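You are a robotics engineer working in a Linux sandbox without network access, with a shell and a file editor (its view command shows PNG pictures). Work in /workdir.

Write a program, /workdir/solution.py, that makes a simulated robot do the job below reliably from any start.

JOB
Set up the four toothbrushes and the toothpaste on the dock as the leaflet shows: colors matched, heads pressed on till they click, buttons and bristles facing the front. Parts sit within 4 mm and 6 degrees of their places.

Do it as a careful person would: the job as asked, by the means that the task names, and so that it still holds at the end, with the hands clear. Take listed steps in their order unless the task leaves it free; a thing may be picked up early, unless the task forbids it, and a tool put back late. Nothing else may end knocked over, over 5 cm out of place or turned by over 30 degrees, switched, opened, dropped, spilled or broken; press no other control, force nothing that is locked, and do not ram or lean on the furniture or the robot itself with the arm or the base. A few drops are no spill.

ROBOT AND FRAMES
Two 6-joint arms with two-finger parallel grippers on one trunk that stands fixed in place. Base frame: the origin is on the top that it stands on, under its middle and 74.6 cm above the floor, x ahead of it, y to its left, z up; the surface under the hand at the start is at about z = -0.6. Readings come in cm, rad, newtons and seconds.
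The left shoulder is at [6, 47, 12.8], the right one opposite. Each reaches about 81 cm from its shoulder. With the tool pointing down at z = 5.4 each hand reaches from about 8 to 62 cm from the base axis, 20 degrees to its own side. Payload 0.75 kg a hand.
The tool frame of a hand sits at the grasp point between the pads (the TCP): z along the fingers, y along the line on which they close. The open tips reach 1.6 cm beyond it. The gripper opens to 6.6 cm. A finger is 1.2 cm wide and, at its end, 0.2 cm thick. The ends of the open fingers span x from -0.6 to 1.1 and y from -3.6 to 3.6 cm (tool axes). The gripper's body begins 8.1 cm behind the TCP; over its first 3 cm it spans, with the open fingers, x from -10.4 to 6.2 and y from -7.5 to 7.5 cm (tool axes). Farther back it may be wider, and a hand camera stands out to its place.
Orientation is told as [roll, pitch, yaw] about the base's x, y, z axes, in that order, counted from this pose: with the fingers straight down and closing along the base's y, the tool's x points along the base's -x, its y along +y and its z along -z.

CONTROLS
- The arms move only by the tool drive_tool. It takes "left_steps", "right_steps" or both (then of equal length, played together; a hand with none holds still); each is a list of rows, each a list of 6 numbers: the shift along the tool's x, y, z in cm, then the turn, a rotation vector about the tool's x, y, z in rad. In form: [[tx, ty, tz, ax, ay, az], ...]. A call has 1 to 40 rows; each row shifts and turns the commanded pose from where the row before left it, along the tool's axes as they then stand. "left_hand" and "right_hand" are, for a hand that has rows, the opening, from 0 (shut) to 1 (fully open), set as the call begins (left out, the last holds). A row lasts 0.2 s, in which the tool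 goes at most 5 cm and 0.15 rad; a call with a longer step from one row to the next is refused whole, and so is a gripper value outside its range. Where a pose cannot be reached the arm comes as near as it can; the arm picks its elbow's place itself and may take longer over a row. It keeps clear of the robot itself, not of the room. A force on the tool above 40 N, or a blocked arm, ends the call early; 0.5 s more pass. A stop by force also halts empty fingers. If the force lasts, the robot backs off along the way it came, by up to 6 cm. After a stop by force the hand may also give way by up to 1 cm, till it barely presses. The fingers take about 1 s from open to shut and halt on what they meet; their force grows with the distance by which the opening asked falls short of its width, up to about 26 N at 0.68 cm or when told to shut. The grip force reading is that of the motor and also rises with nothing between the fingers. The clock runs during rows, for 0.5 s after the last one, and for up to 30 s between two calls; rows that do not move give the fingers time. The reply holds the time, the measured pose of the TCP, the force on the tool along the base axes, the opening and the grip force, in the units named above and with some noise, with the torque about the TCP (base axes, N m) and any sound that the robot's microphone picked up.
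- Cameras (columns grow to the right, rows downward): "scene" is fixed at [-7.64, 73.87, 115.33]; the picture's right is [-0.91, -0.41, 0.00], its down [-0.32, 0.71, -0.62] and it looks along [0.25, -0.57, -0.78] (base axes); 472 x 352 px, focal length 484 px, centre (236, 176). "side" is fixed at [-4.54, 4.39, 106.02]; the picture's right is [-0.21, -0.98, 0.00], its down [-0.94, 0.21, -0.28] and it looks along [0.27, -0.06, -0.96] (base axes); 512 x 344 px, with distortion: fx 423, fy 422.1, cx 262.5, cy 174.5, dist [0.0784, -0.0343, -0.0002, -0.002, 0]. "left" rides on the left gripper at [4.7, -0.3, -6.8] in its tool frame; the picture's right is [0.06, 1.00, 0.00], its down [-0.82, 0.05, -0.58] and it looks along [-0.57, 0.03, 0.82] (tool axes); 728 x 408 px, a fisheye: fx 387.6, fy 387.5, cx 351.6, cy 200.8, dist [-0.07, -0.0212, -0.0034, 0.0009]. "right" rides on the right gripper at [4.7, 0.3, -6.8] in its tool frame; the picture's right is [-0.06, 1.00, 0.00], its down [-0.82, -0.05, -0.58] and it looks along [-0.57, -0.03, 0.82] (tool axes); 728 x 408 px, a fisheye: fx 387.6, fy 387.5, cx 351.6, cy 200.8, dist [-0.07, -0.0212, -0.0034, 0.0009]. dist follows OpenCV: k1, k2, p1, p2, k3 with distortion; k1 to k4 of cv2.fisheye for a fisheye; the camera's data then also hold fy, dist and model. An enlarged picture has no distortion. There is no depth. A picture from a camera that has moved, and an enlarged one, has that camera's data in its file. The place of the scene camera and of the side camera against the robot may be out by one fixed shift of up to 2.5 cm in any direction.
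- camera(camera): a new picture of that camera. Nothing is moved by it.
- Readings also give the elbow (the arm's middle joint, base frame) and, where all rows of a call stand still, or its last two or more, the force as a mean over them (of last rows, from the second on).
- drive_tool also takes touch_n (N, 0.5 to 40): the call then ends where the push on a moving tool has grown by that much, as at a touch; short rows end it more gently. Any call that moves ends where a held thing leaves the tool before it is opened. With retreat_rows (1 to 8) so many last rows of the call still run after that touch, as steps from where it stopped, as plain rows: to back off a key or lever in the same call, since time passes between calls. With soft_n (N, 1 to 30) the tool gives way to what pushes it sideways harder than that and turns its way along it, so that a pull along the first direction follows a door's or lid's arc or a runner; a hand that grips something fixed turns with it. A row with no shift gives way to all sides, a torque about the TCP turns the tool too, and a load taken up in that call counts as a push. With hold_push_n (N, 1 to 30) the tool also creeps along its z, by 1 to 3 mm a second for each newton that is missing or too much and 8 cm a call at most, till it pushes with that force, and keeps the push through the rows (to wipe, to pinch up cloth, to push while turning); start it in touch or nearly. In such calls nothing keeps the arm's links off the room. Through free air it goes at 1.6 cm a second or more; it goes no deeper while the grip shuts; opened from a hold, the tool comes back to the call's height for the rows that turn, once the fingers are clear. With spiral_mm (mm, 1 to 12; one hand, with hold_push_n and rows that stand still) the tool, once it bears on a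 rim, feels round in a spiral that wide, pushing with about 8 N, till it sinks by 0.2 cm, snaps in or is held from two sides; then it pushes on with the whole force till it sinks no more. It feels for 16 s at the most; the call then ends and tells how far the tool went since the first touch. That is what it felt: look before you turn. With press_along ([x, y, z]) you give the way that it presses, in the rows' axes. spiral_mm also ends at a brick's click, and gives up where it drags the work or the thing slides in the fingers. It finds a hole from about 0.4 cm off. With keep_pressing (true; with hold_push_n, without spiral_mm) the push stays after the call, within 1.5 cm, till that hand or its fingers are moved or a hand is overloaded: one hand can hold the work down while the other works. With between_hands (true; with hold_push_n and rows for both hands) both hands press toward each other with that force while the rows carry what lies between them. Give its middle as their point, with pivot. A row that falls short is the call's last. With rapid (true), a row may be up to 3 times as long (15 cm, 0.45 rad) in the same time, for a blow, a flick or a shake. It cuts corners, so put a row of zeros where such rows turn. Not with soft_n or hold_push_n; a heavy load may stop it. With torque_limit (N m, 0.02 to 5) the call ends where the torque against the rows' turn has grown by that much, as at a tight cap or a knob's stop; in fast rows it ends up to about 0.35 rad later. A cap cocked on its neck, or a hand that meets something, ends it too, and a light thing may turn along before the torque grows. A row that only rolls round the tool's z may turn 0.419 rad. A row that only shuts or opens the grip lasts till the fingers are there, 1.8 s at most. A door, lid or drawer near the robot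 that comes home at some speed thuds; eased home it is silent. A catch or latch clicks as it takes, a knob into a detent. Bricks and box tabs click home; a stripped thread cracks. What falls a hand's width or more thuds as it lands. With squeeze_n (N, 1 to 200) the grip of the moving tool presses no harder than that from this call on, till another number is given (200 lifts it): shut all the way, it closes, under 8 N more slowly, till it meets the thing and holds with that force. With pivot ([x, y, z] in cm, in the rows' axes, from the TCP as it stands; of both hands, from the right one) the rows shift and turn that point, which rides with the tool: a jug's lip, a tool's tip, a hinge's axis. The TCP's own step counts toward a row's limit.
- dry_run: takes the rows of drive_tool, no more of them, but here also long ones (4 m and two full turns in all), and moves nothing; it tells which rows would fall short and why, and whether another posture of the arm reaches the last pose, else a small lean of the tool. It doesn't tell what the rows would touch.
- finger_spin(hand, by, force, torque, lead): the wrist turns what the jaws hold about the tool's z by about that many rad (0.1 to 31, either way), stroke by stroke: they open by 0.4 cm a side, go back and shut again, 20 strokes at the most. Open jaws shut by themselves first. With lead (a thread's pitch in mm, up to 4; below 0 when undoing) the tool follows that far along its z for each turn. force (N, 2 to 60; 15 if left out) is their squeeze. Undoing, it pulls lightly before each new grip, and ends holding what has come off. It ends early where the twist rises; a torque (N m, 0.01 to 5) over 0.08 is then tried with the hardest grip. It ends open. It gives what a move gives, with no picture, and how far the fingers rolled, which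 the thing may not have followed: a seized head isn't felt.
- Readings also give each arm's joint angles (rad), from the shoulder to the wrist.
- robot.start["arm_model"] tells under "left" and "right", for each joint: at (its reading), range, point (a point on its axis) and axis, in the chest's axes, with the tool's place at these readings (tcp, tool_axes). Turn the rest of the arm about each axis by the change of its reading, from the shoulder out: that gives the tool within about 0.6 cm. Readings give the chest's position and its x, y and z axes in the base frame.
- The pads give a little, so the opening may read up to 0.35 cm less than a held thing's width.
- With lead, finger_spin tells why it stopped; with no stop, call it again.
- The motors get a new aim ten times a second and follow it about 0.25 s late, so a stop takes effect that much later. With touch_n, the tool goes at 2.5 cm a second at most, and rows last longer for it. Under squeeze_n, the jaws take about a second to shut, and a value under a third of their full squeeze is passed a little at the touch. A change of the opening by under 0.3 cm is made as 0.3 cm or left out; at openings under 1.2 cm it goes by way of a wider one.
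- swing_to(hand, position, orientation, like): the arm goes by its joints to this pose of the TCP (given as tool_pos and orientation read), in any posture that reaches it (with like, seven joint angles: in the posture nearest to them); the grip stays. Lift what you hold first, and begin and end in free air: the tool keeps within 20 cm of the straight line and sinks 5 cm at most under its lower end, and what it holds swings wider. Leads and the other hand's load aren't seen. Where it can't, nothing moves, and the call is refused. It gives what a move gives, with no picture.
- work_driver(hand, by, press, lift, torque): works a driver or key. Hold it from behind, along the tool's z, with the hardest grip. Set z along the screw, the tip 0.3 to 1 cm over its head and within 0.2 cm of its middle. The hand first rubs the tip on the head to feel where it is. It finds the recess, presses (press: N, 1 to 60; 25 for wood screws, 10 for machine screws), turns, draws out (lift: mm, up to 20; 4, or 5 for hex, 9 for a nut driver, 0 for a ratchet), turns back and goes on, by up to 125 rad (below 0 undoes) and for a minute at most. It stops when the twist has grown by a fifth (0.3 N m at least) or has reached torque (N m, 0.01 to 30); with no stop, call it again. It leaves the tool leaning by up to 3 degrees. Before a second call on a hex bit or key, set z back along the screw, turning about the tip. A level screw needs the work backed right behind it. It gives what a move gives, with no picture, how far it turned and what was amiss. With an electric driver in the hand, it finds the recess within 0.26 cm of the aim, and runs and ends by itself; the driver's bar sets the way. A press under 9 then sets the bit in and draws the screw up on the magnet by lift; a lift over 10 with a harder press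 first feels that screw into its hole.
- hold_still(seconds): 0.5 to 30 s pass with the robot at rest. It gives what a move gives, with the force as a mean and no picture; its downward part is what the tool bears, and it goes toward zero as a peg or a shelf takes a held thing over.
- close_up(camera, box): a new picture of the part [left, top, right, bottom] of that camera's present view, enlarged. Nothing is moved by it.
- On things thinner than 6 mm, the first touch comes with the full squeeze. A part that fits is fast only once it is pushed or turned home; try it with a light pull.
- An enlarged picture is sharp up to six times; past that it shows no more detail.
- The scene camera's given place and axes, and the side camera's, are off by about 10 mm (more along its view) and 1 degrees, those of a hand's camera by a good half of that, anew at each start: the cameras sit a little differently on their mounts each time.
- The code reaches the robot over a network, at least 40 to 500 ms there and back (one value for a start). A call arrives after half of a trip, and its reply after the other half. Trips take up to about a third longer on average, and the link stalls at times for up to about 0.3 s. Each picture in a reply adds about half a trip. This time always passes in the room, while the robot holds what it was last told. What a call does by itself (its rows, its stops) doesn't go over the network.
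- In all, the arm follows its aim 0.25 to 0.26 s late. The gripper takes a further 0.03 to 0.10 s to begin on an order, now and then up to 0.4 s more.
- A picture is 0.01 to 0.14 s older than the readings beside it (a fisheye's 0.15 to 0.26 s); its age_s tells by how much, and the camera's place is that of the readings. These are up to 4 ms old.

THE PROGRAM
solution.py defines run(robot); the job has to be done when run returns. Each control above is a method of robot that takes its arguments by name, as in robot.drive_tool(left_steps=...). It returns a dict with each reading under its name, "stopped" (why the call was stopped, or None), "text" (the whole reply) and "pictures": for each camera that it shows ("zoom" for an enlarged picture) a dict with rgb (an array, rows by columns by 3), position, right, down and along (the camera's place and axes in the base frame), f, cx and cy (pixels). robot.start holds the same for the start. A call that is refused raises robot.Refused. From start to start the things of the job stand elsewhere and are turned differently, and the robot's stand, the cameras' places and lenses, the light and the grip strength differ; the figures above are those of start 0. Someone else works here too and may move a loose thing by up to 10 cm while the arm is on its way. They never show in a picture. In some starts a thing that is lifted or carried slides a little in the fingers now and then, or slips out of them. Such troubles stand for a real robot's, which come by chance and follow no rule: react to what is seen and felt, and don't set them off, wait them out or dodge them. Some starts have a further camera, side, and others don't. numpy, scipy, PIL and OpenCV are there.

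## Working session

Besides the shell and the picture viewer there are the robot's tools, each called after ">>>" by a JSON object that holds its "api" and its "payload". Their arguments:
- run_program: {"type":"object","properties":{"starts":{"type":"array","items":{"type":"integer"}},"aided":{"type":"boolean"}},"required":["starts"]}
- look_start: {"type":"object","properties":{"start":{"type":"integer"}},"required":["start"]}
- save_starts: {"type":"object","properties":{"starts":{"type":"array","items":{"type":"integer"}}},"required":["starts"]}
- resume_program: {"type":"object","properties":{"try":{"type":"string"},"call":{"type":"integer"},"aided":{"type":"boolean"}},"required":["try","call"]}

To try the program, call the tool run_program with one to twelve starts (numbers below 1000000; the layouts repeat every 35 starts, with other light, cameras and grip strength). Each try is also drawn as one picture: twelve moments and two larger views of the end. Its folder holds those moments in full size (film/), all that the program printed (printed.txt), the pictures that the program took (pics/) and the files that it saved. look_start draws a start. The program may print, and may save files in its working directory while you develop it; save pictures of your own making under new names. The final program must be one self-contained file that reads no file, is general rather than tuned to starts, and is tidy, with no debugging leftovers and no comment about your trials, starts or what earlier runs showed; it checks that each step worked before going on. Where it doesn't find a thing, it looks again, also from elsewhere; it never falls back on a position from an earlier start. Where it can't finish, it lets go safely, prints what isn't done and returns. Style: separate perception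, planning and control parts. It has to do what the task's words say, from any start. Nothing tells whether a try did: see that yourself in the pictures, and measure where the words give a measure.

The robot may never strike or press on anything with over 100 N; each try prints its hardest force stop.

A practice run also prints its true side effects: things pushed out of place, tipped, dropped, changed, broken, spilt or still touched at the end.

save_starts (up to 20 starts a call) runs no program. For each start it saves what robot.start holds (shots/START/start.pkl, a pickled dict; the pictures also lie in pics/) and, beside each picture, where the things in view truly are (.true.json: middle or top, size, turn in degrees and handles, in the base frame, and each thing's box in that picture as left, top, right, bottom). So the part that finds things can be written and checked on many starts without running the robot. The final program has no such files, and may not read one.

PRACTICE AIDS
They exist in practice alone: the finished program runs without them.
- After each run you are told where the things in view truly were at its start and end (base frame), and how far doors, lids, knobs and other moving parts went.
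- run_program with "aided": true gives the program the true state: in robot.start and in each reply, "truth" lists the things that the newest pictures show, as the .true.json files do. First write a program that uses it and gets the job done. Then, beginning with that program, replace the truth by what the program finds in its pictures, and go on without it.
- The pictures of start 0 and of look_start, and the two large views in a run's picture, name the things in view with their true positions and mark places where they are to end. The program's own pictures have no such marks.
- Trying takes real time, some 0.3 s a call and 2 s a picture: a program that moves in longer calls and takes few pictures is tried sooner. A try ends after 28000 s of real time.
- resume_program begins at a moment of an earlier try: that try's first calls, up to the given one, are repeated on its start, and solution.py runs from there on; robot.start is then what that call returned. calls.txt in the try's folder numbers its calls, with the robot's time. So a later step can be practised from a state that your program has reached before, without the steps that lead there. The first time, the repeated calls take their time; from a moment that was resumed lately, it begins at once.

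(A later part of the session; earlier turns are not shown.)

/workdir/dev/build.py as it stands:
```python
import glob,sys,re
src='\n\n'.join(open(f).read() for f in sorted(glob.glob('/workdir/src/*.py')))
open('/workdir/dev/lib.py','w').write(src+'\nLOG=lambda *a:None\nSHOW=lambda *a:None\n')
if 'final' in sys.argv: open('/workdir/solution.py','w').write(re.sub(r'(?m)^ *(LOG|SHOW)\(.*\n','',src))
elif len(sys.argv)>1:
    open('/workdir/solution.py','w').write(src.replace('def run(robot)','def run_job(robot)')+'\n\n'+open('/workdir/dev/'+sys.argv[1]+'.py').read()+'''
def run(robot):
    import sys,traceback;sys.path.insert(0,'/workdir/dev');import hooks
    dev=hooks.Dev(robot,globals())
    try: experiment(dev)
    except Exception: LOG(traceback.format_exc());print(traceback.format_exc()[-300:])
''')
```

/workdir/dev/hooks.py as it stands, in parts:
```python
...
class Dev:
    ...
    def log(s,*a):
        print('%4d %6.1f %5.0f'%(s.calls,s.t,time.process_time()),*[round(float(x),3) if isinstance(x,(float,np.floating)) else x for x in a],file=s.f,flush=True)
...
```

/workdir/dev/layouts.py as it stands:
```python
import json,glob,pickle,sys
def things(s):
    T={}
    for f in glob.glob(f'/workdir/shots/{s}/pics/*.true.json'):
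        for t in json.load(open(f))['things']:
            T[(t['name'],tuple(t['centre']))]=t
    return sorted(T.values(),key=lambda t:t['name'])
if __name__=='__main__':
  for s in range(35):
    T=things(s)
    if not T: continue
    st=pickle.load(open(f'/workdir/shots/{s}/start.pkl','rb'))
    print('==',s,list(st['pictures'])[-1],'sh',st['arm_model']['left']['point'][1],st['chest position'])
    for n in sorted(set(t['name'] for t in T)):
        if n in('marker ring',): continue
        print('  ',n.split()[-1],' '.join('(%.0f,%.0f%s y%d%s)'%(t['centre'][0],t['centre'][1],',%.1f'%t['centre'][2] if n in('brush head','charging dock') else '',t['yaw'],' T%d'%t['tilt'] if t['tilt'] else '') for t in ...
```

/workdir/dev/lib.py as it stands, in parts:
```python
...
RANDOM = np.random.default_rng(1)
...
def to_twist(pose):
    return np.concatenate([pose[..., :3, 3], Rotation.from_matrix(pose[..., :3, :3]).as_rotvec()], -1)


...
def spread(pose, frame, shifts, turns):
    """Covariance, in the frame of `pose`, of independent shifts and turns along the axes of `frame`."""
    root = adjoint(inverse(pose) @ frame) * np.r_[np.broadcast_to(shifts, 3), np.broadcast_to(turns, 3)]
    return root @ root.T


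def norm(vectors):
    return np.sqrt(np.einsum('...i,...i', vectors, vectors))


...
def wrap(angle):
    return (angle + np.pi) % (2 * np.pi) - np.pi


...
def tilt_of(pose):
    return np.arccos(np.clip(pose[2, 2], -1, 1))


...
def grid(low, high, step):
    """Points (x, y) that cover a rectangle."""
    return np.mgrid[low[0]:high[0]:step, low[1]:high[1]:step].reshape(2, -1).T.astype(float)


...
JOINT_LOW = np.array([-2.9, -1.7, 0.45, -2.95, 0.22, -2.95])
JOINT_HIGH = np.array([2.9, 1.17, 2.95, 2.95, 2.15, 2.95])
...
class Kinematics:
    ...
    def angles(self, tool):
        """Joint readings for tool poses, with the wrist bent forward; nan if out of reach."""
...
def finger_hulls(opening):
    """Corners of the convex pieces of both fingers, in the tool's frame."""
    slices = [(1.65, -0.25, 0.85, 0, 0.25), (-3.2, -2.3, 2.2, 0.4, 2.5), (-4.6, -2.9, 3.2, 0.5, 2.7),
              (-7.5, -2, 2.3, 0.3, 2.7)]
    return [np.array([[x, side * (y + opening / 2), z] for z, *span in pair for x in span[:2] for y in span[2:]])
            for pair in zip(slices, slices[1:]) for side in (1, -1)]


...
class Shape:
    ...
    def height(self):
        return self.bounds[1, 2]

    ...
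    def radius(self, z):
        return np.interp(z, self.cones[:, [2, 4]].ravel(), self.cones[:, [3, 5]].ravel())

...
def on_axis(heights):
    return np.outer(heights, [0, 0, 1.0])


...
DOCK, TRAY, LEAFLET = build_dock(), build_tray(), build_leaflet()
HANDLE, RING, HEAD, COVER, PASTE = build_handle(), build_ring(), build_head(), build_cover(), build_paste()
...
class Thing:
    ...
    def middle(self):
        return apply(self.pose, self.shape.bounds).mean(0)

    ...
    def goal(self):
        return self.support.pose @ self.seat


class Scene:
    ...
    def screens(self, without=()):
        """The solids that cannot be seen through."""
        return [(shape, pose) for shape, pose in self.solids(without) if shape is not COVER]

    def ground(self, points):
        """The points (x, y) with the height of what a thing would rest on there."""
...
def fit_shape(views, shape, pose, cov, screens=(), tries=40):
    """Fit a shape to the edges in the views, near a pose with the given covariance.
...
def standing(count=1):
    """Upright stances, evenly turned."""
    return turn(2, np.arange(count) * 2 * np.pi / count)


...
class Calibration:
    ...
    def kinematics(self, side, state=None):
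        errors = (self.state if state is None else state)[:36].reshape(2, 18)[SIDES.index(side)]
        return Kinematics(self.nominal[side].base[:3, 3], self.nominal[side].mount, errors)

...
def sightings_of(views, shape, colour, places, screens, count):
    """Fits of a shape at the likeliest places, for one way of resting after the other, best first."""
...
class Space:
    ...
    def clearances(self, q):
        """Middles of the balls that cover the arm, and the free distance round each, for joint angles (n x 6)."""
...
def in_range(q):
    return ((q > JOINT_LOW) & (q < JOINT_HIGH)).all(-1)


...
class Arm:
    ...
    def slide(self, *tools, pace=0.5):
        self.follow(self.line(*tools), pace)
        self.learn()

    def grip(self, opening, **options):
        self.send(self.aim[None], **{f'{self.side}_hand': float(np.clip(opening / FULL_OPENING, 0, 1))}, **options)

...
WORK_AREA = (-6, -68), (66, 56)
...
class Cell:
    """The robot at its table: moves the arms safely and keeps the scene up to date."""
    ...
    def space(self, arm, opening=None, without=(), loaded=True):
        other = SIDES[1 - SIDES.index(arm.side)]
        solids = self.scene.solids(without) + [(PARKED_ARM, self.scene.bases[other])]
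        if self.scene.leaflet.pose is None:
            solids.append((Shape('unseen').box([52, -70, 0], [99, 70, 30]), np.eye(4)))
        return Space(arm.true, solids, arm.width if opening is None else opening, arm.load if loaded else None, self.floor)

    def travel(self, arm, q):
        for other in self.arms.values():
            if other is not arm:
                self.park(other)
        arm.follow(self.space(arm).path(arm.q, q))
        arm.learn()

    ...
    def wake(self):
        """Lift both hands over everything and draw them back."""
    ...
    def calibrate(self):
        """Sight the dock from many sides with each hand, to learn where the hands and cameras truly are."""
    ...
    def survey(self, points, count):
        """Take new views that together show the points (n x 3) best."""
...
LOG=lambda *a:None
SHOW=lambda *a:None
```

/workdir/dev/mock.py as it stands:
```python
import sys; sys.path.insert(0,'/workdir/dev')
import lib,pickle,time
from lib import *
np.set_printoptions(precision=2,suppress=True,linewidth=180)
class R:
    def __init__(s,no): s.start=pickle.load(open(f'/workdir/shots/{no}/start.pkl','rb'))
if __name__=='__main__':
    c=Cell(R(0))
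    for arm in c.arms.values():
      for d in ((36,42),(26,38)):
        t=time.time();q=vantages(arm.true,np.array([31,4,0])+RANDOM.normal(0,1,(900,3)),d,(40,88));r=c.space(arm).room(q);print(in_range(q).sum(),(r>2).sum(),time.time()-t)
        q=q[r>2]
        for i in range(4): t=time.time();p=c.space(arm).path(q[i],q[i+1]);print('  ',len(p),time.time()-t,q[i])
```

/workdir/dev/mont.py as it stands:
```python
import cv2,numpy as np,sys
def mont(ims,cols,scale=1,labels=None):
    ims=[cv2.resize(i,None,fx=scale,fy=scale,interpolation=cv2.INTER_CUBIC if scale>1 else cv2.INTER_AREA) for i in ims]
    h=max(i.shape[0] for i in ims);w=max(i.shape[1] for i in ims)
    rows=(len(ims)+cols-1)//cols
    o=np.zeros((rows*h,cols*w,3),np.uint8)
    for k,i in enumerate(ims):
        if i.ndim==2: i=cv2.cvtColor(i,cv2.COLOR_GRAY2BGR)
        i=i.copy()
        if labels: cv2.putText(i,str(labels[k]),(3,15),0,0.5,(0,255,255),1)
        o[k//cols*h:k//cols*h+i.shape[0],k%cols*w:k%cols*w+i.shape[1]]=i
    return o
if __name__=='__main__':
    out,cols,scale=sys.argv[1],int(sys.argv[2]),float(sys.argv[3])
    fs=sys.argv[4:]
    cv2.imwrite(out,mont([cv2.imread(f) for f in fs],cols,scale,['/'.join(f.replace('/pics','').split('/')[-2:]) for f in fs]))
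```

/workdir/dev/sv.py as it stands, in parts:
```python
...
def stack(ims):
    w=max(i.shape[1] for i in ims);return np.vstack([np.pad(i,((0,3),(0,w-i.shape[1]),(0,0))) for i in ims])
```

View /workdir/view/a.png

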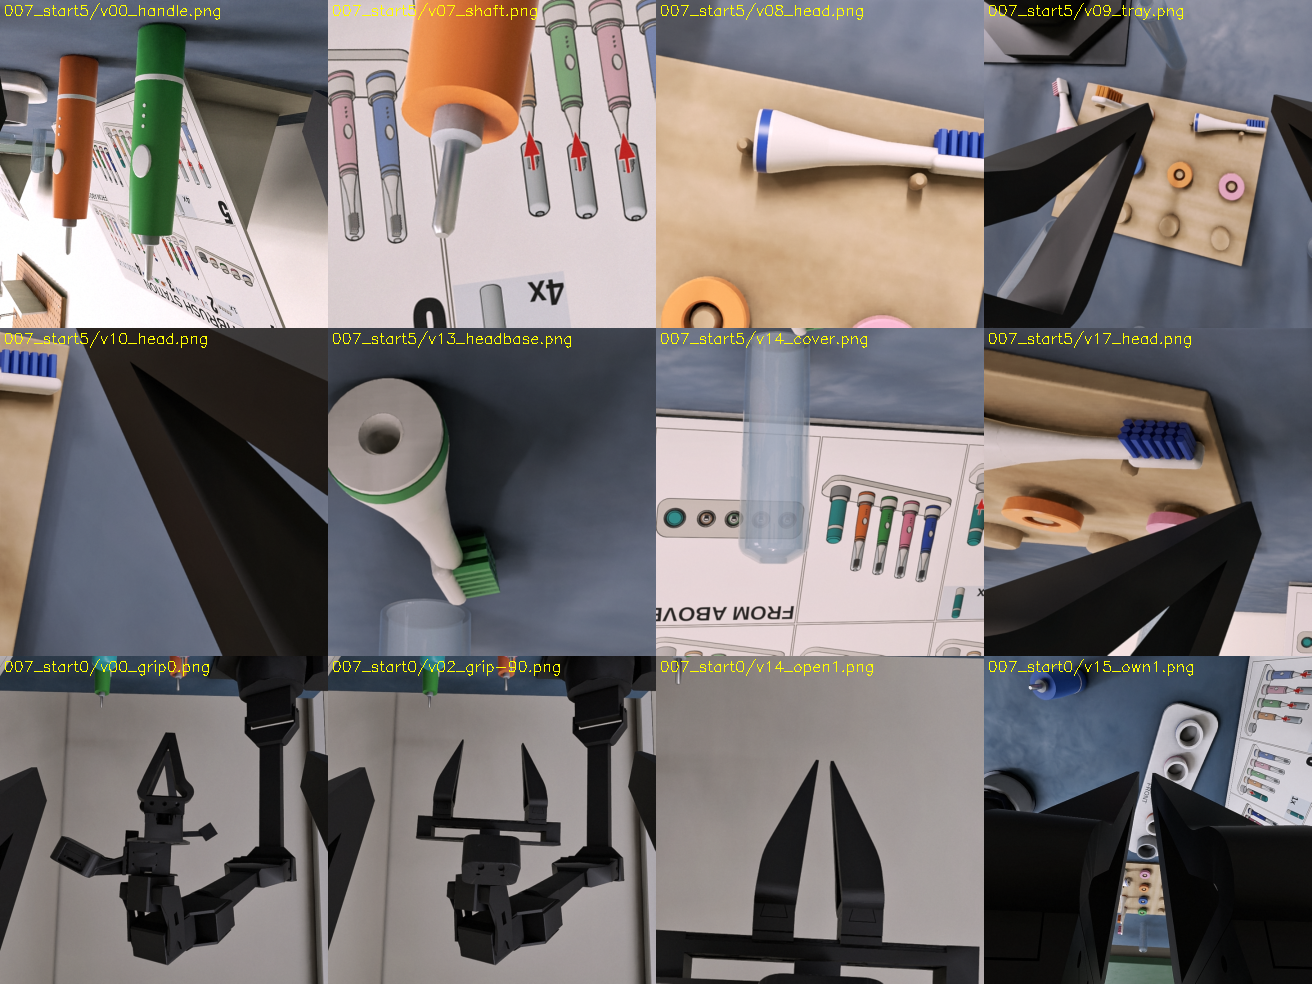

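```bash
cd /workdir && cat > src/55_grasps.py <<'EOF'
PINCH = np.array([0.3, 0, 0.7])
BACK_OFF = np.array([2.6, 0, -6.5])
TURNS = standing(36)


class Handling:
    """How a kind of part is handled.

    A hold is (height on the part, pitch of the fingers toward its foot in degrees, cost).  `rise` is how far
    the part slides onto its seat, and `keyed` tells whether it has a front."""

    def __init__(self, holds, squeeze, rise, keyed=False):
        self.heights, pitches, self.costs = np.array(holds, float).T
        self.grasps = shift(on_axis(self.heights)) @ turn(1, (90 + pitches) * DEG) @ shift(-PINCH)
        self.squeeze, self.rise, self.keyed = squeeze, rise, keyed


HANDLING = {
    HANDLE: Handling([(6, 25, 0.8), (6, 40, 0.3), (6.2, 52, 0), (10.7, 65, 0.3), (10.7, 78, 0.3)], 200, 2.7, keyed=True),
    RING: Handling([(1.05, 30, 0.6), (1.1, 45, 0.2), (1.12, 60, 0), (1.1, 75, 0), (1, 90, 0)], 200, 2.83),
    HEAD: Handling([(height, pitch, 0.3) for height in (2.6, 3.4, 4.2) for pitch in (15, 30)]
                   + [(3.4, 45, 0.1), (3.4, 60, 0), (3.4, 75, 0)], 200, 2.13, keyed=True),
    COVER: Handling([(4.5, 25, 0.3), (5, 40, 0.1), (5.5, 55, 0), (6.5, 70, 0.1)], 8, 7.6),
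    PASTE: Handling([(6, 25, 0.8), (6, 40, 0.3), (7, 52, 0), (10.5, 65, 0.3), (11, 78, 0.3)], 200, 2.7)}


def efforts(space, tools, rise):
    """How awkward it is to reach the tool poses, to back off from them and to rise from them; inf if impossible."""
    poses = np.stack([tools @ shift(BACK_OFF), tools @ shift(BACK_OFF / 2), tools, up(rise + 1.5) @ tools], -3)
    q = space.kinematics.angles(poses)
    usable = in_range(q).all(-1) & (np.abs(np.diff(q, axis=-2)).max((-1, -2)) < 0.9)
    result = np.full(usable.shape, np.inf)
    if usable.any():
        q = q[usable].reshape(-1, 6)
        middles, free = space.clearances(q)
        leeway = ((free + 0.1) / np.minimum(0.1 + 0.1 * norm(middles - middles[:, :1]), 1)).min(1)
        slack = np.minimum(q - JOINT_LOW, JOINT_HIGH - q).min(1)
        cost = np.where((leeway > 0.5) & (slack > 0.04), 0.5 / np.maximum(leeway, 0.5) ** 2 + 0.05 / slack, np.inf)
        result[usable] = cost.reshape(-1, 4).max(1)
    return result


class Route:
    """The cheapest ways to bring a part to its goal: directly, or by standing it down to take it anew.

    `stations` are the poses where it may stand, the goal first; at each it may have any of the TURNS."""

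    STOPOVER = 2.0

    def __init__(self, shape, spaces, stations):
        self.handling, self.spaces = HANDLING[shape], spaces
        self.poses = stations[:, None] @ TURNS
        tools = self.poses[:, :, None] @ self.handling.grasps
        effort = np.stack([efforts(space, tools, self.handling.rise) for space in spaces.values()], -1)
        count = len(TURNS)
        # By station, turn of the part, turn of the grasp on the part, hold and arm.
        effort = effort[:, (np.arange(count)[:, None] + np.arange(count)) % count] + self.handling.costs[:, None] / 2
        self.from_station = np.full(self.poses.shape[:2], np.inf)
        self.from_station[0, :1 if self.handling.keyed else count] = 0
        for _ in range(4):
            self.from_hand = (effort + self.from_station[..., None, None, None]).min((0, 1))
            self.from_station = np.minimum(self.from_station, self.STOPOVER + (effort + self.from_hand).min((2, 3, 4)))

    def pick(self, pose, ground):
        """The cost, the arm and the tool pose of the best grasp of the part, which rests at the given height."""
        tools = pose @ TURNS[:, None] @ self.handling.grasps
        if tilt_of(pose) > 1:
            roll = np.arctan2(pose[2, 1], pose[2, 0])
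            tools = pose @ turn(2, wrap(roll * len(TURNS)) / len(TURNS)) @ inverse(pose) @ tools
        tips = apply(tools, finger_hulls(0)[0])[..., 2].min(-1)
        tools[..., 2, 3] += np.maximum(ground + 0.1 - tips, 0)
        level = np.abs(tools[..., 2, 1]) < (0.06 if tilt_of(pose) > 1 else 0.3)
        cost = np.full(self.from_hand.shape, np.inf)
        cost[level] = self.from_hand[level] + np.stack([efforts(space, tools[level], 2) for space in self.spaces.values()], -1)
        best = np.unravel_index(np.argmin(cost + RANDOM.uniform(0, 0.05, cost.shape)), cost.shape)
        return cost[best], list(self.spaces)[best[2]], tools[best[:2]]

    def place(self, side, in_hand):
        """The cost, the station and the pose of the best place for the part that an arm holds."""
        cost = self.from_station + efforts(self.spaces[side], self.poses @ inverse(in_hand), self.handling.rise)
        best = np.unravel_index(np.argmin(cost), cost.shape)
        return cost[best], best[0], self.poses[best]
EOF
cat > dev/tr.py <<'EOF'
"""scene from truth (development only)"""
import numpy as np
def fill(G,scene,truth,W=None):
    upright,DEG,up,inverse,apply,turn,shift=[G[k] for k in 'upright DEG up inverse apply turn shift'.split()]
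    d=[t for t in truth if 'dock' in t['name']][0];D=upright(*d['centre'][:2],d['yaw']*DEG,d['centre'][2]-2.1)
    if W is None: W=scene.dock.pose@inverse(D) if scene.dock.pose is not None else up(-D[2,3])
    scene.dock.pose=W@D
    for name,step in (('toothbrush handle',0),('marker ring',1),('head cover',3),('toothpaste dispenser',4),('brush head',2)):
        for th,t in zip(scene.steps[step][::2 if step==2 else 1],[t for t in truth if t['name']==name]):
            th.pose=W@shift(t['centre'])@turn(2,t['yaw']*DEG)@turn(0,t['tilt']*DEG)@up(-th.shape.height/2)
    R=np.array([r.pose[:3,3] for r in scene.steps[1] if r.pose is not None])
    if len(R)==4: scene.tray.pose=upright(*R.mean(0)[:2],np.arctan2(*(R[3]-R[0])[1::-1]))
    return W
EOF
cat > dev/t2.py <<'EOF'
from mock import *
import layouts,tr
for s in range(35):
    T=layouts.things(s)
    if not T: continue
    c=Cell(R(s));tr.fill(vars(lib),c.scene,T);c.floor=0;o='%2d'%s;t0=time.time()
    for step in c.scene.steps:
        o+=' |'
        for p in step:
            if p.pose is not None:
                sp={k:c.space(a,min(6.6,2*p.shape.radius(3)+2.6),[p]+([p.support] if p.shape in(RING,) else [])) for k,a in c.arms.items()}
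                r=Route(p.shape,sp,p.goal[None]);cost,side,tool=r.pick(p.pose,c.scene.ground(p.middle[None])[0,2])
                o+=' %s%.1f'%(side[0],cost) if cost<99 else ' --%s'%('G' if r.from_hand.min()>99 else '-')
            p.pose=p.goal
    print(o,'%.0fs'%(time.time()-t0))
EOF
python3 dev/build.py && cd dev && python3 t2.py
```

```text
 0 | l0.2 l0.3 l0.4 l0.4 | r0.7 r0.5 r0.5 r0.4 | r4.4 r0.3 | r1.0 r0.9 r0.4 r0.3 | l0.7 1s
 1 | l0.4 l0.4 l0.4 l0.4 | r0.7 r0.6 r0.5 r0.5 | --- r0.3 | l0.3 --- --- r0.3 | l1.6 1s
 2 | l0.4 l0.4 l0.4 l0.4 | r0.7 r0.6 r0.6 r0.5 | r0.7 r3.3 | r1.5 r0.7 l0.5 r0.3 | --- 1s
 4 | l0.9 l0.6 l0.3 l0.4 | r0.5 r0.5 r0.6 r0.5 | r0.3 r4.9 | r0.4 r0.8 r0.4 r0.4 | --- 1s
 5 | l0.4 l0.5 l4.2 l3.1 | r0.5 r0.5 r0.5 r0.5 | r3.8 --- | r1.4 r0.6 r0.5 r0.5 | l0.6 1s
 6 | l0.5 r0.4 r0.4 r0.3 | r0.4 r0.5 r0.4 r0.4 | --- r3.7 | r0.3 --- r0.3 --- | r0.5 1s
 7 | l0.4 l0.3 l0.5 r0.5 | r1.0 r0.7 r0.5 r0.5 | r3.8 r3.8 | l0.4 --- r0.3 r0.2 | r0.3 1s
 8 | l0.4 l0.5 l0.5 l0.5 | r0.5 r0.5 r0.6 l0.9 | r0.3 --- | r0.4 r0.3 r0.6 l0.3 | l0.3 2s
 9 | l0.4 l0.4 l0.4 l0.3 | r1.7 l0.7 r0.6 r0.5 | r3.7 r0.4 | --- r1.0 r0.5 r0.3 | r0.4 1s
10 | l0.3 l0.3 --- l0.4 | r1.8 r0.7 r0.6 r0.5 | r4.2 r4.0 | l0.3 --- r0.4 r0.3 | r0.3 1s
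11 | l0.4 l0.3 l0.5 l0.4 | r0.4 r0.4 r0.5 r0.6 | r0.3 --- | r0.2 l0.4 r0.5 l0.4 | --- 1s
12 | l0.4 l0.4 l0.5 l0.4 | r0.6 r0.5 r0.5 r0.5 | --- r0.5 | l0.4 r0.8 r0.3 r0.2 | --- 1s
13 | l0.4 l0.4 l0.4 l0.4 | r0.6 r0.5 r0.5 r1.0 | r0.3 --- | r1.0 r0.5 r0.4 r0.2 | l1.3 1s
14 | l0.4 l0.4 l0.4 l0.5 | r0.6 r0.5 r0.5 r0.5 | r0.4 r3.6 | r1.0 r0.3 l0.5 r0.6 | --- 1s
15 | l0.5 l0.4 l0.4 l0.5 | r0.5 r0.5 r0.7 r0.6 | r0.3 r0.5 | r0.3 r0.4 r0.7 r0.6 | l0.3 1s
16 | l0.5 l0.4 l0.3 l0.4 | r0.8 r0.6 r0.5 r0.5 | r3.7 r1.5 | l0.6 l0.4 --- l0.3 | l0.3 1s
17 | l0.4 l0.3 l0.5 l0.6 | r0.7 r0.5 r0.5 r0.4 | --- r0.4 | l0.3 r1.2 r0.3 r0.4 | l0.7 1s
18 | l0.4 l0.4 l1.0 l1.2 | r0.7 r0.7 r0.7 r1.4 | r3.7 --- | l0.3 l0.3 l0.3 --- | l2.2 1s
19 | l0.3 r0.3 l0.5 r0.6 | r0.7 r0.5 r0.6 r0.5 | r4.1 r0.3 | r1.0 r0.5 r0.3 r0.2 | --- 1s
20 | l0.4 l0.3 --- l0.4 | l0.7 l0.5 r0.7 r0.5 | l3.7 r0.8 | --- l0.8 r0.4 r0.4 | l0.3 1s
21 | l0.4 l0.2 l0.4 l0.4 | r0.7 r0.5 r0.5 r0.4 | r0.3 r1.4 | r0.9 r0.3 r0.3 r0.2 | r1.8 1s
22 | l0.4 l0.4 l0.4 r0.4 | r0.7 r0.5 r0.5 r0.4 | r0.4 --- | r1.1 l0.8 r0.4 r0.2 | r0.3 1s
23 | l2.6 l0.3 l0.4 l0.4 | r0.5 r0.5 r0.6 r0.6 | r0.3 --- | r0.3 r0.3 --- --- | l0.4 1s
24 | l0.4 l0.3 l0.3 l0.4 | r2.1 l0.7 r0.6 r0.5 | l0.4 r3.9 | --- r1.0 r0.4 r0.6 | l0.6 1s
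26 | l0.4 l0.3 l0.3 l3.5 | r0.5 r0.5 r0.7 r0.8 | r0.3 --- | r0.5 l0.3 l0.3 --- | l0.5 1s
27 | l1.0 l0.3 l0.4 l0.3 | r0.5 r0.5 r0.5 r0.5 | r1.7 r0.3 | --- r0.3 l0.3 r0.4 | l0.2 1s
28 | l0.4 l0.4 --- l0.7 | r0.8 r0.6 r0.6 r0.5 | r3.7 r0.4 | l0.2 r1.0 r0.3 r0.2 | r0.3 1s
29 | l0.4 l0.4 l0.8 l0.4 | r0.5 r0.5 r0.5 r0.4 | --- r0.3 | r0.7 l0.4 r0.6 r0.3 | l0.4 2s
30 | l0.4 l0.4 --- l0.4 | r0.8 r0.6 r0.6 r0.5 | r3.7 --- | --- l0.3 r0.3 r0.2 | r0.3 1s
31 | l0.4 l0.3 l0.4 l0.4 | --- l0.6 r1.1 r0.6 | --- r0.5 | l0.5 --- l0.3 --- | r0.3 1s
32 | l0.5 l0.3 l0.3 --- | --- l0.7 r0.6 r0.5 | l2.9 r0.4 | l0.3 --- r0.4 r0.4 | l0.3 1s
33 | l0.4 l0.3 l0.4 l0.4 | r1.0 r0.6 r0.5 r0.4 | --- r3.9 | --- l0.3 r0.3 r0.4 | --- 1s
34 | l0.7 l0.5 l0.3 l0.3 | r0.5 r0.5 r0.6 r0.7 | r0.3 --- | l0.5 r0.4 --- l0.6 | l0.5 1s
```

```bash
cd /workdir && cat >> dev/hooks.py <<'EOF'
    def save(s,obj,tag=''):
        """checkpoint: pickle with shapes, robot and classes by name"""
        G=s.G;names={id(v):k for k,v in G.items() if isinstance(v,G['Shape']) or (isinstance(v,type) and v.__module__==G['Shape'].__module__)}
        class P(pickle.Pickler):
            def persistent_id(p,o):
                if o is s: return 'DEV'
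                if id(o) in names: return names[id(o)]
                if isinstance(o,np.ndarray) and o.dtype==np.uint8 and o.size>1e5: return ('im',cv2.imencode('.jpg' if o.ndim==3 else '.png',o,[cv2.IMWRITE_JPEG_QUALITY,98] if o.ndim==3 else [])[1].tobytes())
        with open('cp%04d.pkl'%s.calls,'wb') as f: P(f).dump((s.calls,obj))
        s.log('CHECKPOINT',tag)
    def load(s):
        import os
        if s.start.get('time_s',1)==0: return None
        s.calls,obj=restore(open('/workdir/dev/resume.txt').read().strip(),s.G);return obj
def restore(path,G):
    class U(pickle.Unpickler):
        def persistent_load(u,k): return G.get(k) if isinstance(k,str) else cv2.imdecode(np.frombuffer(k[1],np.uint8),-1)
    return U(open(path,'rb')).load()
EOF
cat > dev/e_x.py <<'EOF'
def setup(robot):
    c=DEV.load()
    if c: return c
    import tr
    c=Cell(robot);c.wake();c.calibrate()
    pts=np.pad(grid(*WORK_AREA,4),((0,0),(0,1)),constant_values=2);pts=pts[np.min([norm(pts-b[:3,3]) for b in c.scene.bases.values()],0)>11]
    c.views+=c.survey(pts,10)
    sc=c.scene
    sc.leaflet.pose=next(sightings_of(c.views[-10:]+c.views[:20:5],LEAFLET,'white',sc.ground(grid(*WORK_AREA,1)),sc.screens(),2))[0].pose
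    c.W=tr.fill(globals(),sc,robot.start['truth']);c.floor=0;c.views=[]
    c.arms['left'].grip(6.6)
    DEV.save(c,'setup');return c
def truth_of(c,part,pose):
    m=(pose@up(part.shape.height/2))[:3,3]
    T=[t for t in DEV.truth if t['name'].endswith(part.shape.name) or t['name'].startswith(part.shape.name+' d')]
    if not T: return None
    t=min(T,key=lambda t:norm(apply(c.W,np.array([t['centre']]))[0]-m))
    return 'truth-est',apply(c.W,np.array([t['centre']]))[0]-m,'tilt',t['tilt'],'yaw',t['yaw'],'est tilt %.1f'%(tilt_of(pose)/DEG)
def opening_of(part): return {HEAD:3.2}.get(part.shape,min(6.6,2*part.shape.radius(0)+2.4))
def route_of(c,part):
    sp={k:c.space(a,opening_of(part),[part]+([part.support] if part.shape is RING else []),loaded=False) for k,a in c.arms.items()}
    return Route(part.shape,sp,part.goal[None])
def inhand(c,arm,part,view=None,k=1):
    pose=arm.tool@arm.load[1]
    view=view or arm.look(apply(pose,part.shape.corners))
    fit=fit_shape([view],part.shape,pose,k*k*spread(pose,arm.tool@shift(PINCH),[.2,.12,.2],[.02,.06,.02]))
    SHOW('inhand',view,(part.shape,fit.pose))
    A=arm.tool@shift(PINCH)
    LOG('inhand',fit.score,fit.shown,to_twist(inverse(A)@fit.pose@inverse(pose)@A),'sd',np.sqrt(np.diag(fit.cov))[:5],truth_of(c,part,fit.pose))
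    arm.load=part.shape,inverse(arm.tool)@fit.pose
def pick(c,part,route):
    cost,side,tool=route.pick(part.pose,c.scene.ground(part.middle[None])[0,2]);arm=c.arms[side]
    LOG('PICK',part.name,side,cost,'pitch',np.arcsin(-tool[2,2])/DEG,tool[:3,3])
    arm.grip(opening_of(part))
    c.travel(arm,arm.true.angles(tool@shift(BACK_OFF)))
    view=arm.look(part.corners)
    fit=fit_shape([view],part.shape,part.pose,spread(part.pose,part.pose,[.3,.3,.1],[.005,.005,.001]),c.scene.screens([part]))
    SHOW('before',view,(part.shape,fit.pose));LOG('seen',fit.score,fit.shown,truth_of(c,part,fit.pose))
    tool=shift((fit.pose-part.pose)[:3,3])@tool;part.pose=fit.pose
    arm.slide(tool);LOG('at',to_twist(inverse(tool)@arm.tool))
    arm.grip(0,squeeze_n=route.handling.squeeze);LOG('shut',arm.width,arm.reply[side+'_grasp_force'],to_twist(inverse(tool)@arm.tool))
    g=inverse(arm.tool)@part.pose;g[1,3]=0
    arm.load=part.shape,g;part.pose=None
    arm.slide(up(3.5)@tool);inhand(c,arm,part)
    return arm
EOF
cat dev/e_x.py > dev/e_h.py; cat >> dev/e_h.py <<'EOF'
def experiment(robot):
    c=setup(robot);sc=c.scene
    for part in sorted(sc.steps[0],key=lambda p:-norm(p.goal[:3,3]-sc.bases['left'][:3,3])):
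        route=route_of(c,part);arm=pick(c,part,route)
        cost,_,goal=route.place(arm.side,arm.load[1]);seat=inverse(sc.dock.pose)@goal
        c.travel(arm,arm.true.angles(up(5.5)@goal@inverse(arm.load[1])))
        def rel(): return to_twist(inverse(sc.dock.pose@seat)@arm.tool@arm.load[1])
        def go(h,pace=.15): arm.slide(up(h)@sc.dock.pose@seat@inverse(arm.load[1]),pace=pace);LOG('go',h,rel(),arm.reply[arm.side+'_force'])
        def look():
            view=arm.look(np.vstack([apply(goal,on_axis([0,3])),apply(arm.tool@arm.load[1],HANDLE.corners*[1.5,1.5,.7])]))
            inhand(c,arm,part,view,.5)
            fit=fit_shape([view],DOCK,sc.dock.pose,spread(sc.dock.pose,goal,[.2,.2,.06],[.003,.003,.01]),sc.screens([sc.dock])+[(HANDLE,arm.tool@arm.load[1])])
            LOG('dock',fit.score,fit.shown,to_twist(inverse(sc.dock.pose@seat)@fit.pose@seat));sc.dock.pose=fit.pose
            SHOW('dock',view,(DOCK,fit.pose),(HANDLE,arm.tool@arm.load[1]));LOG('rel',rel())
        look();go(4);go(3.1);look();go(2.2);go(1.7)
        look()
        if rel()[2]<2.3:
            go(.2);go(-.4);go(-.8);look()
            go(rel()[2]);part.pose=goal;arm.load=None;arm.grip(opening_of(part));arm.slide(arm.tool@shift(BACK_OFF))
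            view=arm.look(part.corners);fit=fit_shape([view],HANDLE,goal,spread(goal,goal,[.1,.1,.3],[.02,.02,.001]),sc.screens([part]));SHOW('after',view,(HANDLE,fit.pose))
            LOG('AFTER',fit.score,to_twist(inverse(sc.dock.pose@seat)@fit.pose),truth_of(c,part,fit.pose));part.pose=fit.pose;part.seated=True
            arm.grip(6.6);DEV.save(c,part.name)
        else: LOG('STUCK');return
EOF
python3 dev/build.py e_h
```

```text
(no output)
```

>>> {"api": "run_program", "payload": {"starts": [0,15,21], "aided": true}}

```text
start 0: the program ran to its end; ended at 318 s after 168 calls; force stops 0; side effects: none; picture: runs/012_start0/film.png
truly, at the start (base frame, cm): charging dock middle [31.5, 2.5, 1.5], turned -102.0 degrees; toothbrush handle middle [16.7, 20.8, 6.9], turned -98.0 degrees; marker ring middle [29.2, -30.6, 1.2], turned -90.0 degrees; head cover middle [43.3, -22.2, 3.6], turned 163.0 degrees; toothbrush handle middle [25.1, 27.3, 6.9], turned -61.0 degrees; marker ring middle [29.1, -19.6, 1.2], turned -90.0 degrees; head cover middle [30.1, -45.7, 3.6], turned -96.0 degrees; toothbrush handle middle [38.7, 41.4, 6.9], turned -101.0 degrees; marker ring middle [29.2, -36.1, 1.2], turned -90.0 degrees; head cover middle [7.4, -30.9, 3.6], turned -145.0 degrees; toothbrush handle middle [25.4, 33.6, 6.9], turned -94.0 degrees; marker ring middle [29.2, -25.1, 1.2], turned -90.0 degrees; head cover middle [17.6, -5.9, 3.6], turned 34.0 degrees; toothpaste dispenser middle [36.5, 28.1, 6.5], turned -177.0 degrees; brush head middle [21.8, -24.8, 0.7], turned -77.0 degrees; brush head middle [23.7, -36.2, 4.0], turned -90.0 degrees
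truly, at the end (base frame, cm): charging dock middle [31.5, 2.5, 1.5], turned -102.0 degrees; toothbrush handle middle [34.1, 14.8, 8.3], turned -102.0 degrees; marker ring middle [29.2, -30.6, 1.2], turned -90.0 degrees; head cover middle [43.3, -22.2, 3.6], turned 163.0 degrees; toothbrush handle middle [32.9, 8.8, 8.3], turned -102.0 degrees; marker ring middle [29.1, -19.6, 1.2], turned -90.0 degrees; head cover middle [30.1, -45.7, 3.6], turned -96.0 degrees; toothbrush handle middle [31.6, 3.0, 8.3], turned -102.0 degrees; marker ring middle [29.2, -36.1, 1.2], turned -90.0 degrees; head cover middle [7.4, -30.9, 3.6], turned -145.0 degrees; toothbrush handle middle [30.4, -2.9, 8.3], turned -103.0 degrees; marker ring middle [29.2, -25.1, 1.2], turned -90.0 degrees; head cover middle [17.6, -5.9, 3.6], turned 34.0 degrees; toothpaste dispenser middle [36.5, 28.1, 6.5], turned -177.0 degrees; brush head middle [21.8, -24.8, 0.7], turned -77.0 degrees; brush head middle [23.7, -36.2, 4.0], turned -90.0 degrees

start 15: the program ran to its end; ended at 293 s after 169 calls; force stops 0; side effects: none; picture: runs/012_start15/film.png
truly, at the start (base frame, cm): charging dock middle [25.3, 7.0, 1.3], turned 28.0 degrees; toothbrush handle middle [7.1, 33.5, 6.7], turned -100.0 degrees; marker ring middle [34.9, -23.7, 0.9], turned -79.0 degrees; head cover middle [14.6, -17.8, 3.4], turned -3.0 degrees; toothbrush handle middle [11.8, 26.1, 6.7], turned -49.0 degrees; marker ring middle [32.8, -12.9, 0.9], turned -79.0 degrees; head cover middle [11.0, -23.6, 3.4], turned -78.0 degrees; toothbrush handle middle [19.9, 47.7, 6.7], turned -111.0 degrees; marker ring middle [36.0, -29.1, 0.9], turned -79.0 degrees; head cover middle [48.2, -24.1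, 3.4], turned 69.0 degrees; toothbrush handle middle [30.7, 29.0, 6.7], turned -45.0 degrees; marker ring middle [33.9, -18.3, 0.9], turned -79.0 degrees; head cover middle [36.6, -37.3, 3.4], turned 135.0 degrees; toothpaste dispenser middle [23.3, 25.3, 6.3], turned 42.0 degrees; brush head middle [28.5, -19.3, 3.8], turned -79.0 degrees; brush head middle [30.6, -30.1, 3.8], turned -79.0 degrees
truly, at the end (base frame, cm): charging dock middle [25.3, 7.0, 1.3], turned 28.0 degrees; toothbrush handle middle [14.3, 1.2, 8.1], turned 27.0 degrees; marker ring middle [34.9, -23.7, 0.9], turned -79.0 degrees; head cover middle [14.6, -17.8, 3.4], turned -3.0 degrees; toothbrush handle middle [19.6, 4.0, 8.1], turned 27.0 degrees; marker ring middle [32.8, -12.9, 0.9], turned -79.0 degrees; head cover middle [11.0, -23.6, 3.4], turned -78.0 degrees; toothbrush handle middle [24.8, 6.7, 8.1], turned 28.0 degrees; marker ring middle [36.0, -29.1, 0.9], turned -79.0 degrees; head cover middle [48.2, -24.1, 3.4], turned 69.0 degrees; toothbrush handle middle [30.1, 9.6, 8.1], turned 28.0 degrees; marker ring middle [33.9, -18.3, 0.9], turned -79.0 degrees; head cover middle [36.6, -37.3, 3.4], turned 135.0 degrees; toothpaste dispenser middle [23.3, 25.3, 6.3], turned 42.0 degrees; brush head middle [28.5, -19.3, 3.8], turned -79.0 degrees; brush head middle [30.6, -30.1, 3.8], turned -79.0 degrees

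start 21: the program ran to its end; ended at 300 s after 168 calls; force stops 0; side effects: none; picture: runs/012_start21/film.png
truly, at the start (base frame, cm): charging dock middle [23.6, 2.2, 1.6], turned -127.0 degrees; toothbrush handle middle [17.5, 27.9, 7.0], turned -111.0 degrees; marker ring middle [27.4, -29.0, 1.3], turned -91.0 degrees; head cover middle [39.8, -20.0, 3.7], turned -64.0 degrees; toothbrush handle middle [20.7, 22.3, 7.0], turned -107.0 degrees; marker ring middle [27.6, -18.1, 1.3], turned -91.0 degrees; head cover middle [40.2, -27.1, 3.7], turned -106.0 degrees; toothbrush handle middle [31.0, 34.2, 7.0], turned -99.0 degrees; marker ring middle [27.3, -34.5, 1.3], turned -91.0 degrees; head cover middle [22.0, -50.7, 3.7], turned -90.0 degrees; toothbrush handle middle [33.7, 27.9, 7.0], turned -57.0 degrees; marker ring middle [27.5, -23.5, 1.3], turned -91.0 degrees; head cover middle [40.0, -47.4, 3.7], turned 167.0 degrees; toothpaste dispenser middle [41.0, 18.1, 6.6], turned -106.0 degrees; brush head middle [22.0, -23.4, 4.1], turned -91.0 degrees; brush head middle [22.9, -37.8, 0.8], turned 156.0 degrees
truly, at the end (base frame, cm): charging dock middle [23.6, 2.2, 1.6], turned -127.0 degrees; toothbrush handle middle [31.0, 12.3, 8.4], turned -127.0 degrees; marker ring middle [27.4, -29.0, 1.3], turned -91.0 degrees; head cover middle [39.8, -20.0, 3.7], turned -64.0 degrees; toothbrush handle middle [27.5, 7.5, 8.4], turned -128.0 degrees; marker ring middle [27.6, -18.1, 1.3], turned -91.0 degrees; head cover middle [40.2, -27.1, 3.7], turned -106.0 degrees; toothbrush handle middle [23.9, 2.6, 8.4], turned -128.0 degrees; marker ring middle [27.3, -34.5, 1.3], turned -91.0 degrees; head cover middle [22.0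, -50.7, 3.7], turned -90.0 degrees; toothbrush handle middle [20.2, -2.2, 8.4], turned -126.0 degrees; marker ring middle [27.5, -23.5, 1.3], turned -91.0 degrees; head cover middle [40.0, -47.4, 3.7], turned 167.0 degrees; toothpaste dispenser middle [41.0, 18.1, 6.6], turned -106.0 degrees; brush head middle [22.0, -23.4, 4.1], turned -91.0 degrees; brush head middle [22.9, -37.8, 0.8], turned 156.0 degrees
```

```bash
cd /workdir && grep -v " cal " runs/012_start0/log.txt | sed -n 5,52p | cut -c1-210; python3 dev/mont.py view/a.png 4 0.45 $(ls runs/012_start0/v*.jpg | grep -v 'inhand' | head -12)
```

```text
  72  167.8     7 PICK orange handle left 0.335 pitch 52.0 [25.312 33.477  6.936]
  75  175.4     8 seen 0.845 1.0 ('truth-est', array([-0.169,  0.081, -0.309]), 'tilt', 0, 'yaw', -94.0, 'est tilt 0.2')
  76  178.2     8 at [-0.061  0.019 -0.03   0.002  0.    -0.004]
  77  179.6     8 shut 2.79 25.9 [-0.093  0.034  0.008  0.001 -0.001 -0.004]
  79  181.2     8 inhand 0.846 0.513 [ 0.016  0.254 -0.026 -0.002  0.004  0.002] sd [0.03  0.006 0.014 0.001 0.004] ('truth-est', array([-0.243, -0.   , -0.274]), 'tilt', 0, 'yaw', -94.0, 'est tilt 0.4')
  81  186.7     8 inhand 0.837 0.454 [ 0.012 -0.001 -0.012 -0.    -0.007  0.   ] sd [0.028 0.005 0.016 0.001 0.005] ('truth-est', array([-0.244,  0.06 , -0.029]), 'tilt', 0, 'yaw', -102.0, 'est tilt 0.5')
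  81  186.7     8 dock 0.845 0.04 [-0.226  0.296 -0.09   0.     0.002  0.002]
  81  186.7     8 rel [ 0.173 -0.403  5.619  0.003 -0.009  0.002]
  82  189.2     8 go 4 [ 0.134 -0.046  4.007  0.    -0.    -0.002] [-1.4, 1.0, 2.7]
  83  190.8     8 go 3.1 [ 0.157  0.202  3.287  0.006 -0.002 -0.001] [1.1, -1.2, 4.5]
  84  190.8     8 inhand 0.794 0.454 [ 0.002 -0.001  0.02   0.    -0.004 -0.   ] sd [0.028 0.005 0.017 0.001 0.005] ('truth-est', array([-0.304,  0.014,  0.024]), 'tilt', 0, 'yaw', -102.0, 'est tilt 0.4')
  84  190.8     8 dock 0.888 0.06 [ 0.051  0.008 -0.029  0.     0.002 -0.002]
  84  190.8     8 rel [ 0.136  0.181  3.296  0.005 -0.008  0.002]
  85  193.1     8 go 2.2 [ 0.131  0.021  2.349  0.    -0.008 -0.   ] [2.7, -1.5, 4.0]
  86  194.7     8 go 1.7 [ 0.087  0.022  1.795  0.006 -0.003 -0.001] [2.2, -2.3, 3.8]
  87  194.7     8 inhand 0.82 0.462 [ 0.004  0.003  0.003 -0.001 -0.002  0.   ] sd [0.027 0.005 0.017 0.001 0.005] ('truth-est', array([-0.28 ,  0.084,  0.032]), 'tilt', 0, 'yaw', -102.0, 'est tilt 0.4')
  87  194.7     8 dock 0.849 0.084 [ 0.106  0.079  0.014 -0.001  0.003 -0.006]
  87  194.7     8 rel [ 0.001 -0.019  1.774  0.008 -0.008  0.007]
  88  197.1     8 go 0.2 [-0.033 -0.062  0.315 -0.002 -0.001 -0.002] [-1.8, 2.6, 2.8]
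  89  198.7     8 go -0.4 [ 0.02  -0.043  0.055 -0.003 -0.004  0.003] [-0.7, 1.9, 9.8]
  90  200.3     8 go -0.8 [ 0.301 -0.032  0.098 -0.006 -0.016  0.008] [-1.7, 4.7, 16.9]
  91  200.3     8 inhand 0.704 0.462 [-0.021 -0.003 -0.017  0.005  0.049 -0.004] sd [0.034 0.006 0.017 0.001 0.006] ('truth-est', array([-0.243, -0.011, -0.019]), 'tilt', 3, 'yaw', -102.0, 'est tilt 2.4')
  91  200.3     8 dock 0.832 0.126 [ 0.053 -0.048  0.012  0.001  0.002  0.003]
  91  200.3     8 rel [-0.061  0.002  0.118 -0.014  0.03   0.006]
  92  202.7     8 go 0.118 [ 0.002  0.007  0.067 -0.     0.007 -0.002] [7.1, -7.7, 3.4]
  95  206.9     8 AFTER 0.884 [ 0.067 -0.049  0.054  0.001 -0.012  0.003] ('truth-est', array([-0.221,  0.071, -0.06 ]), 'tilt', 0, 'yaw', -103.0, 'est tilt 0.2')
  96  209.9     8 CHECKPOINT orange handle
  96  209.9     8 PICK green handle left 0.267 pitch 52.0 [38.687 41.185  6.936]
  99  215.9     9 seen 0.824 1.0 ('truth-est', array([-0.168,  0.062, -0.385]), 'tilt', 0, 'yaw', -101.0, 'est tilt 0.1')
 100  218.4     9 at [ 0.014 -0.114 -0.008  0.006 -0.002 -0.001]
 101  219.8     9 shut 2.79 26.1 [ 0.012 -0.184 -0.006  0.001 -0.001 -0.003]
 103  221.4     9 inhand 0.831 0.513 [ 0.023  0.245  0.034  0.002 -0.002 -0.001] sd [0.033 0.006 0.019 0.001 0.005] ('truth-est', array([-0.217,  0.119, -0.268]), 'tilt', 1, 'yaw', -101.0, 'est tilt 0.5')
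 105  225.8     9 inhand 0.829 0.475 [ 0.002 -0.001 -0.027 -0.     0.003  0.   ] sd [0.028 0.005 0.017 0.001 0.005] ('truth-est', array([-0.239,  0.01 , -0.072]), 'tilt', 1, 'yaw', -102.0, 'est tilt 0.8')
 105  225.8     9 dock 0.962 0.059 [-0.095 -0.05   0.007  0.    -0.    -0.001]
 105  225.8     9 rel [ 0.012 -0.016  5.704  0.004  0.003  0.007]
 106  228.3     9 go 4 [ 0.079  0.053  4.025  0.003 -0.005  0.001] [0.7, -1.8, 3.9]
 107  229.9     9 go 3.1 [ 0.022  0.154  3.215  0.002 -0.003 -0.003] [1.3, -0.8, 4.7]
 108  229.9     9 inhand 0.813 0.475 [ 0.01  -0.003 -0.009 -0.001 -0.007  0.   ] sd [0.028 0.005 0.017 0.001 0.005] ('truth-est', array([-0.287,  0.052, -0.036]), 'tilt', 0, 'yaw', -103.0, 'est tilt 0.2')
 108  229.9     9 dock 0.983 0.075 [-0.014 -0.05  -0.065 -0.     0.    -0.001]
 108  229.9     9 rel [ 0.053  0.153  3.232  0.003 -0.01  -0.001]
 109  232.0     9 go 2.2 [ 0.03   0.025  2.324  0.    -0.003  0.   ] [1.7, -2.2, 4.1]
 110  233.7     9 go 1.7 [ 0.022  0.054  1.702  0.002 -0.001 -0.001] [2.1, -2.2, 4.8]
 111  233.7     9 inhand 0.768 0.475 [-0.011  0.007  0.027  0.001  0.004 -0.   ] sd [0.029 0.005 0.017 0.001 0.005] ('truth-est', array([-0.275,  0.091, -0.121]), 'tilt', 1, 'yaw', -103.0, 'est tilt 0.7')
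 111  233.7     9 dock 0.898 0.101 [-0.021  0.037  0.062  0.    -0.001  0.001]
 111  233.7     9 rel [ 0.06  -0.005  1.654 -0.     0.003 -0.003]
 112  236.0     9 go 0.2 [ 0.065  0.012  0.243  0.001  0.004 -0.006] [1.3, -2.0, 5.1]
 113  237.6     9 go -0.4 [ 0.19   0.01   0.057 -0.011 -0.01   0.017] [3.6, -0.8, 10.7]
 114  239.2     9 go -0.8 [ 0.367  0.058  0.044  0.004 -0.021  0.008] [-3.3, 4.6, 13.6]
```

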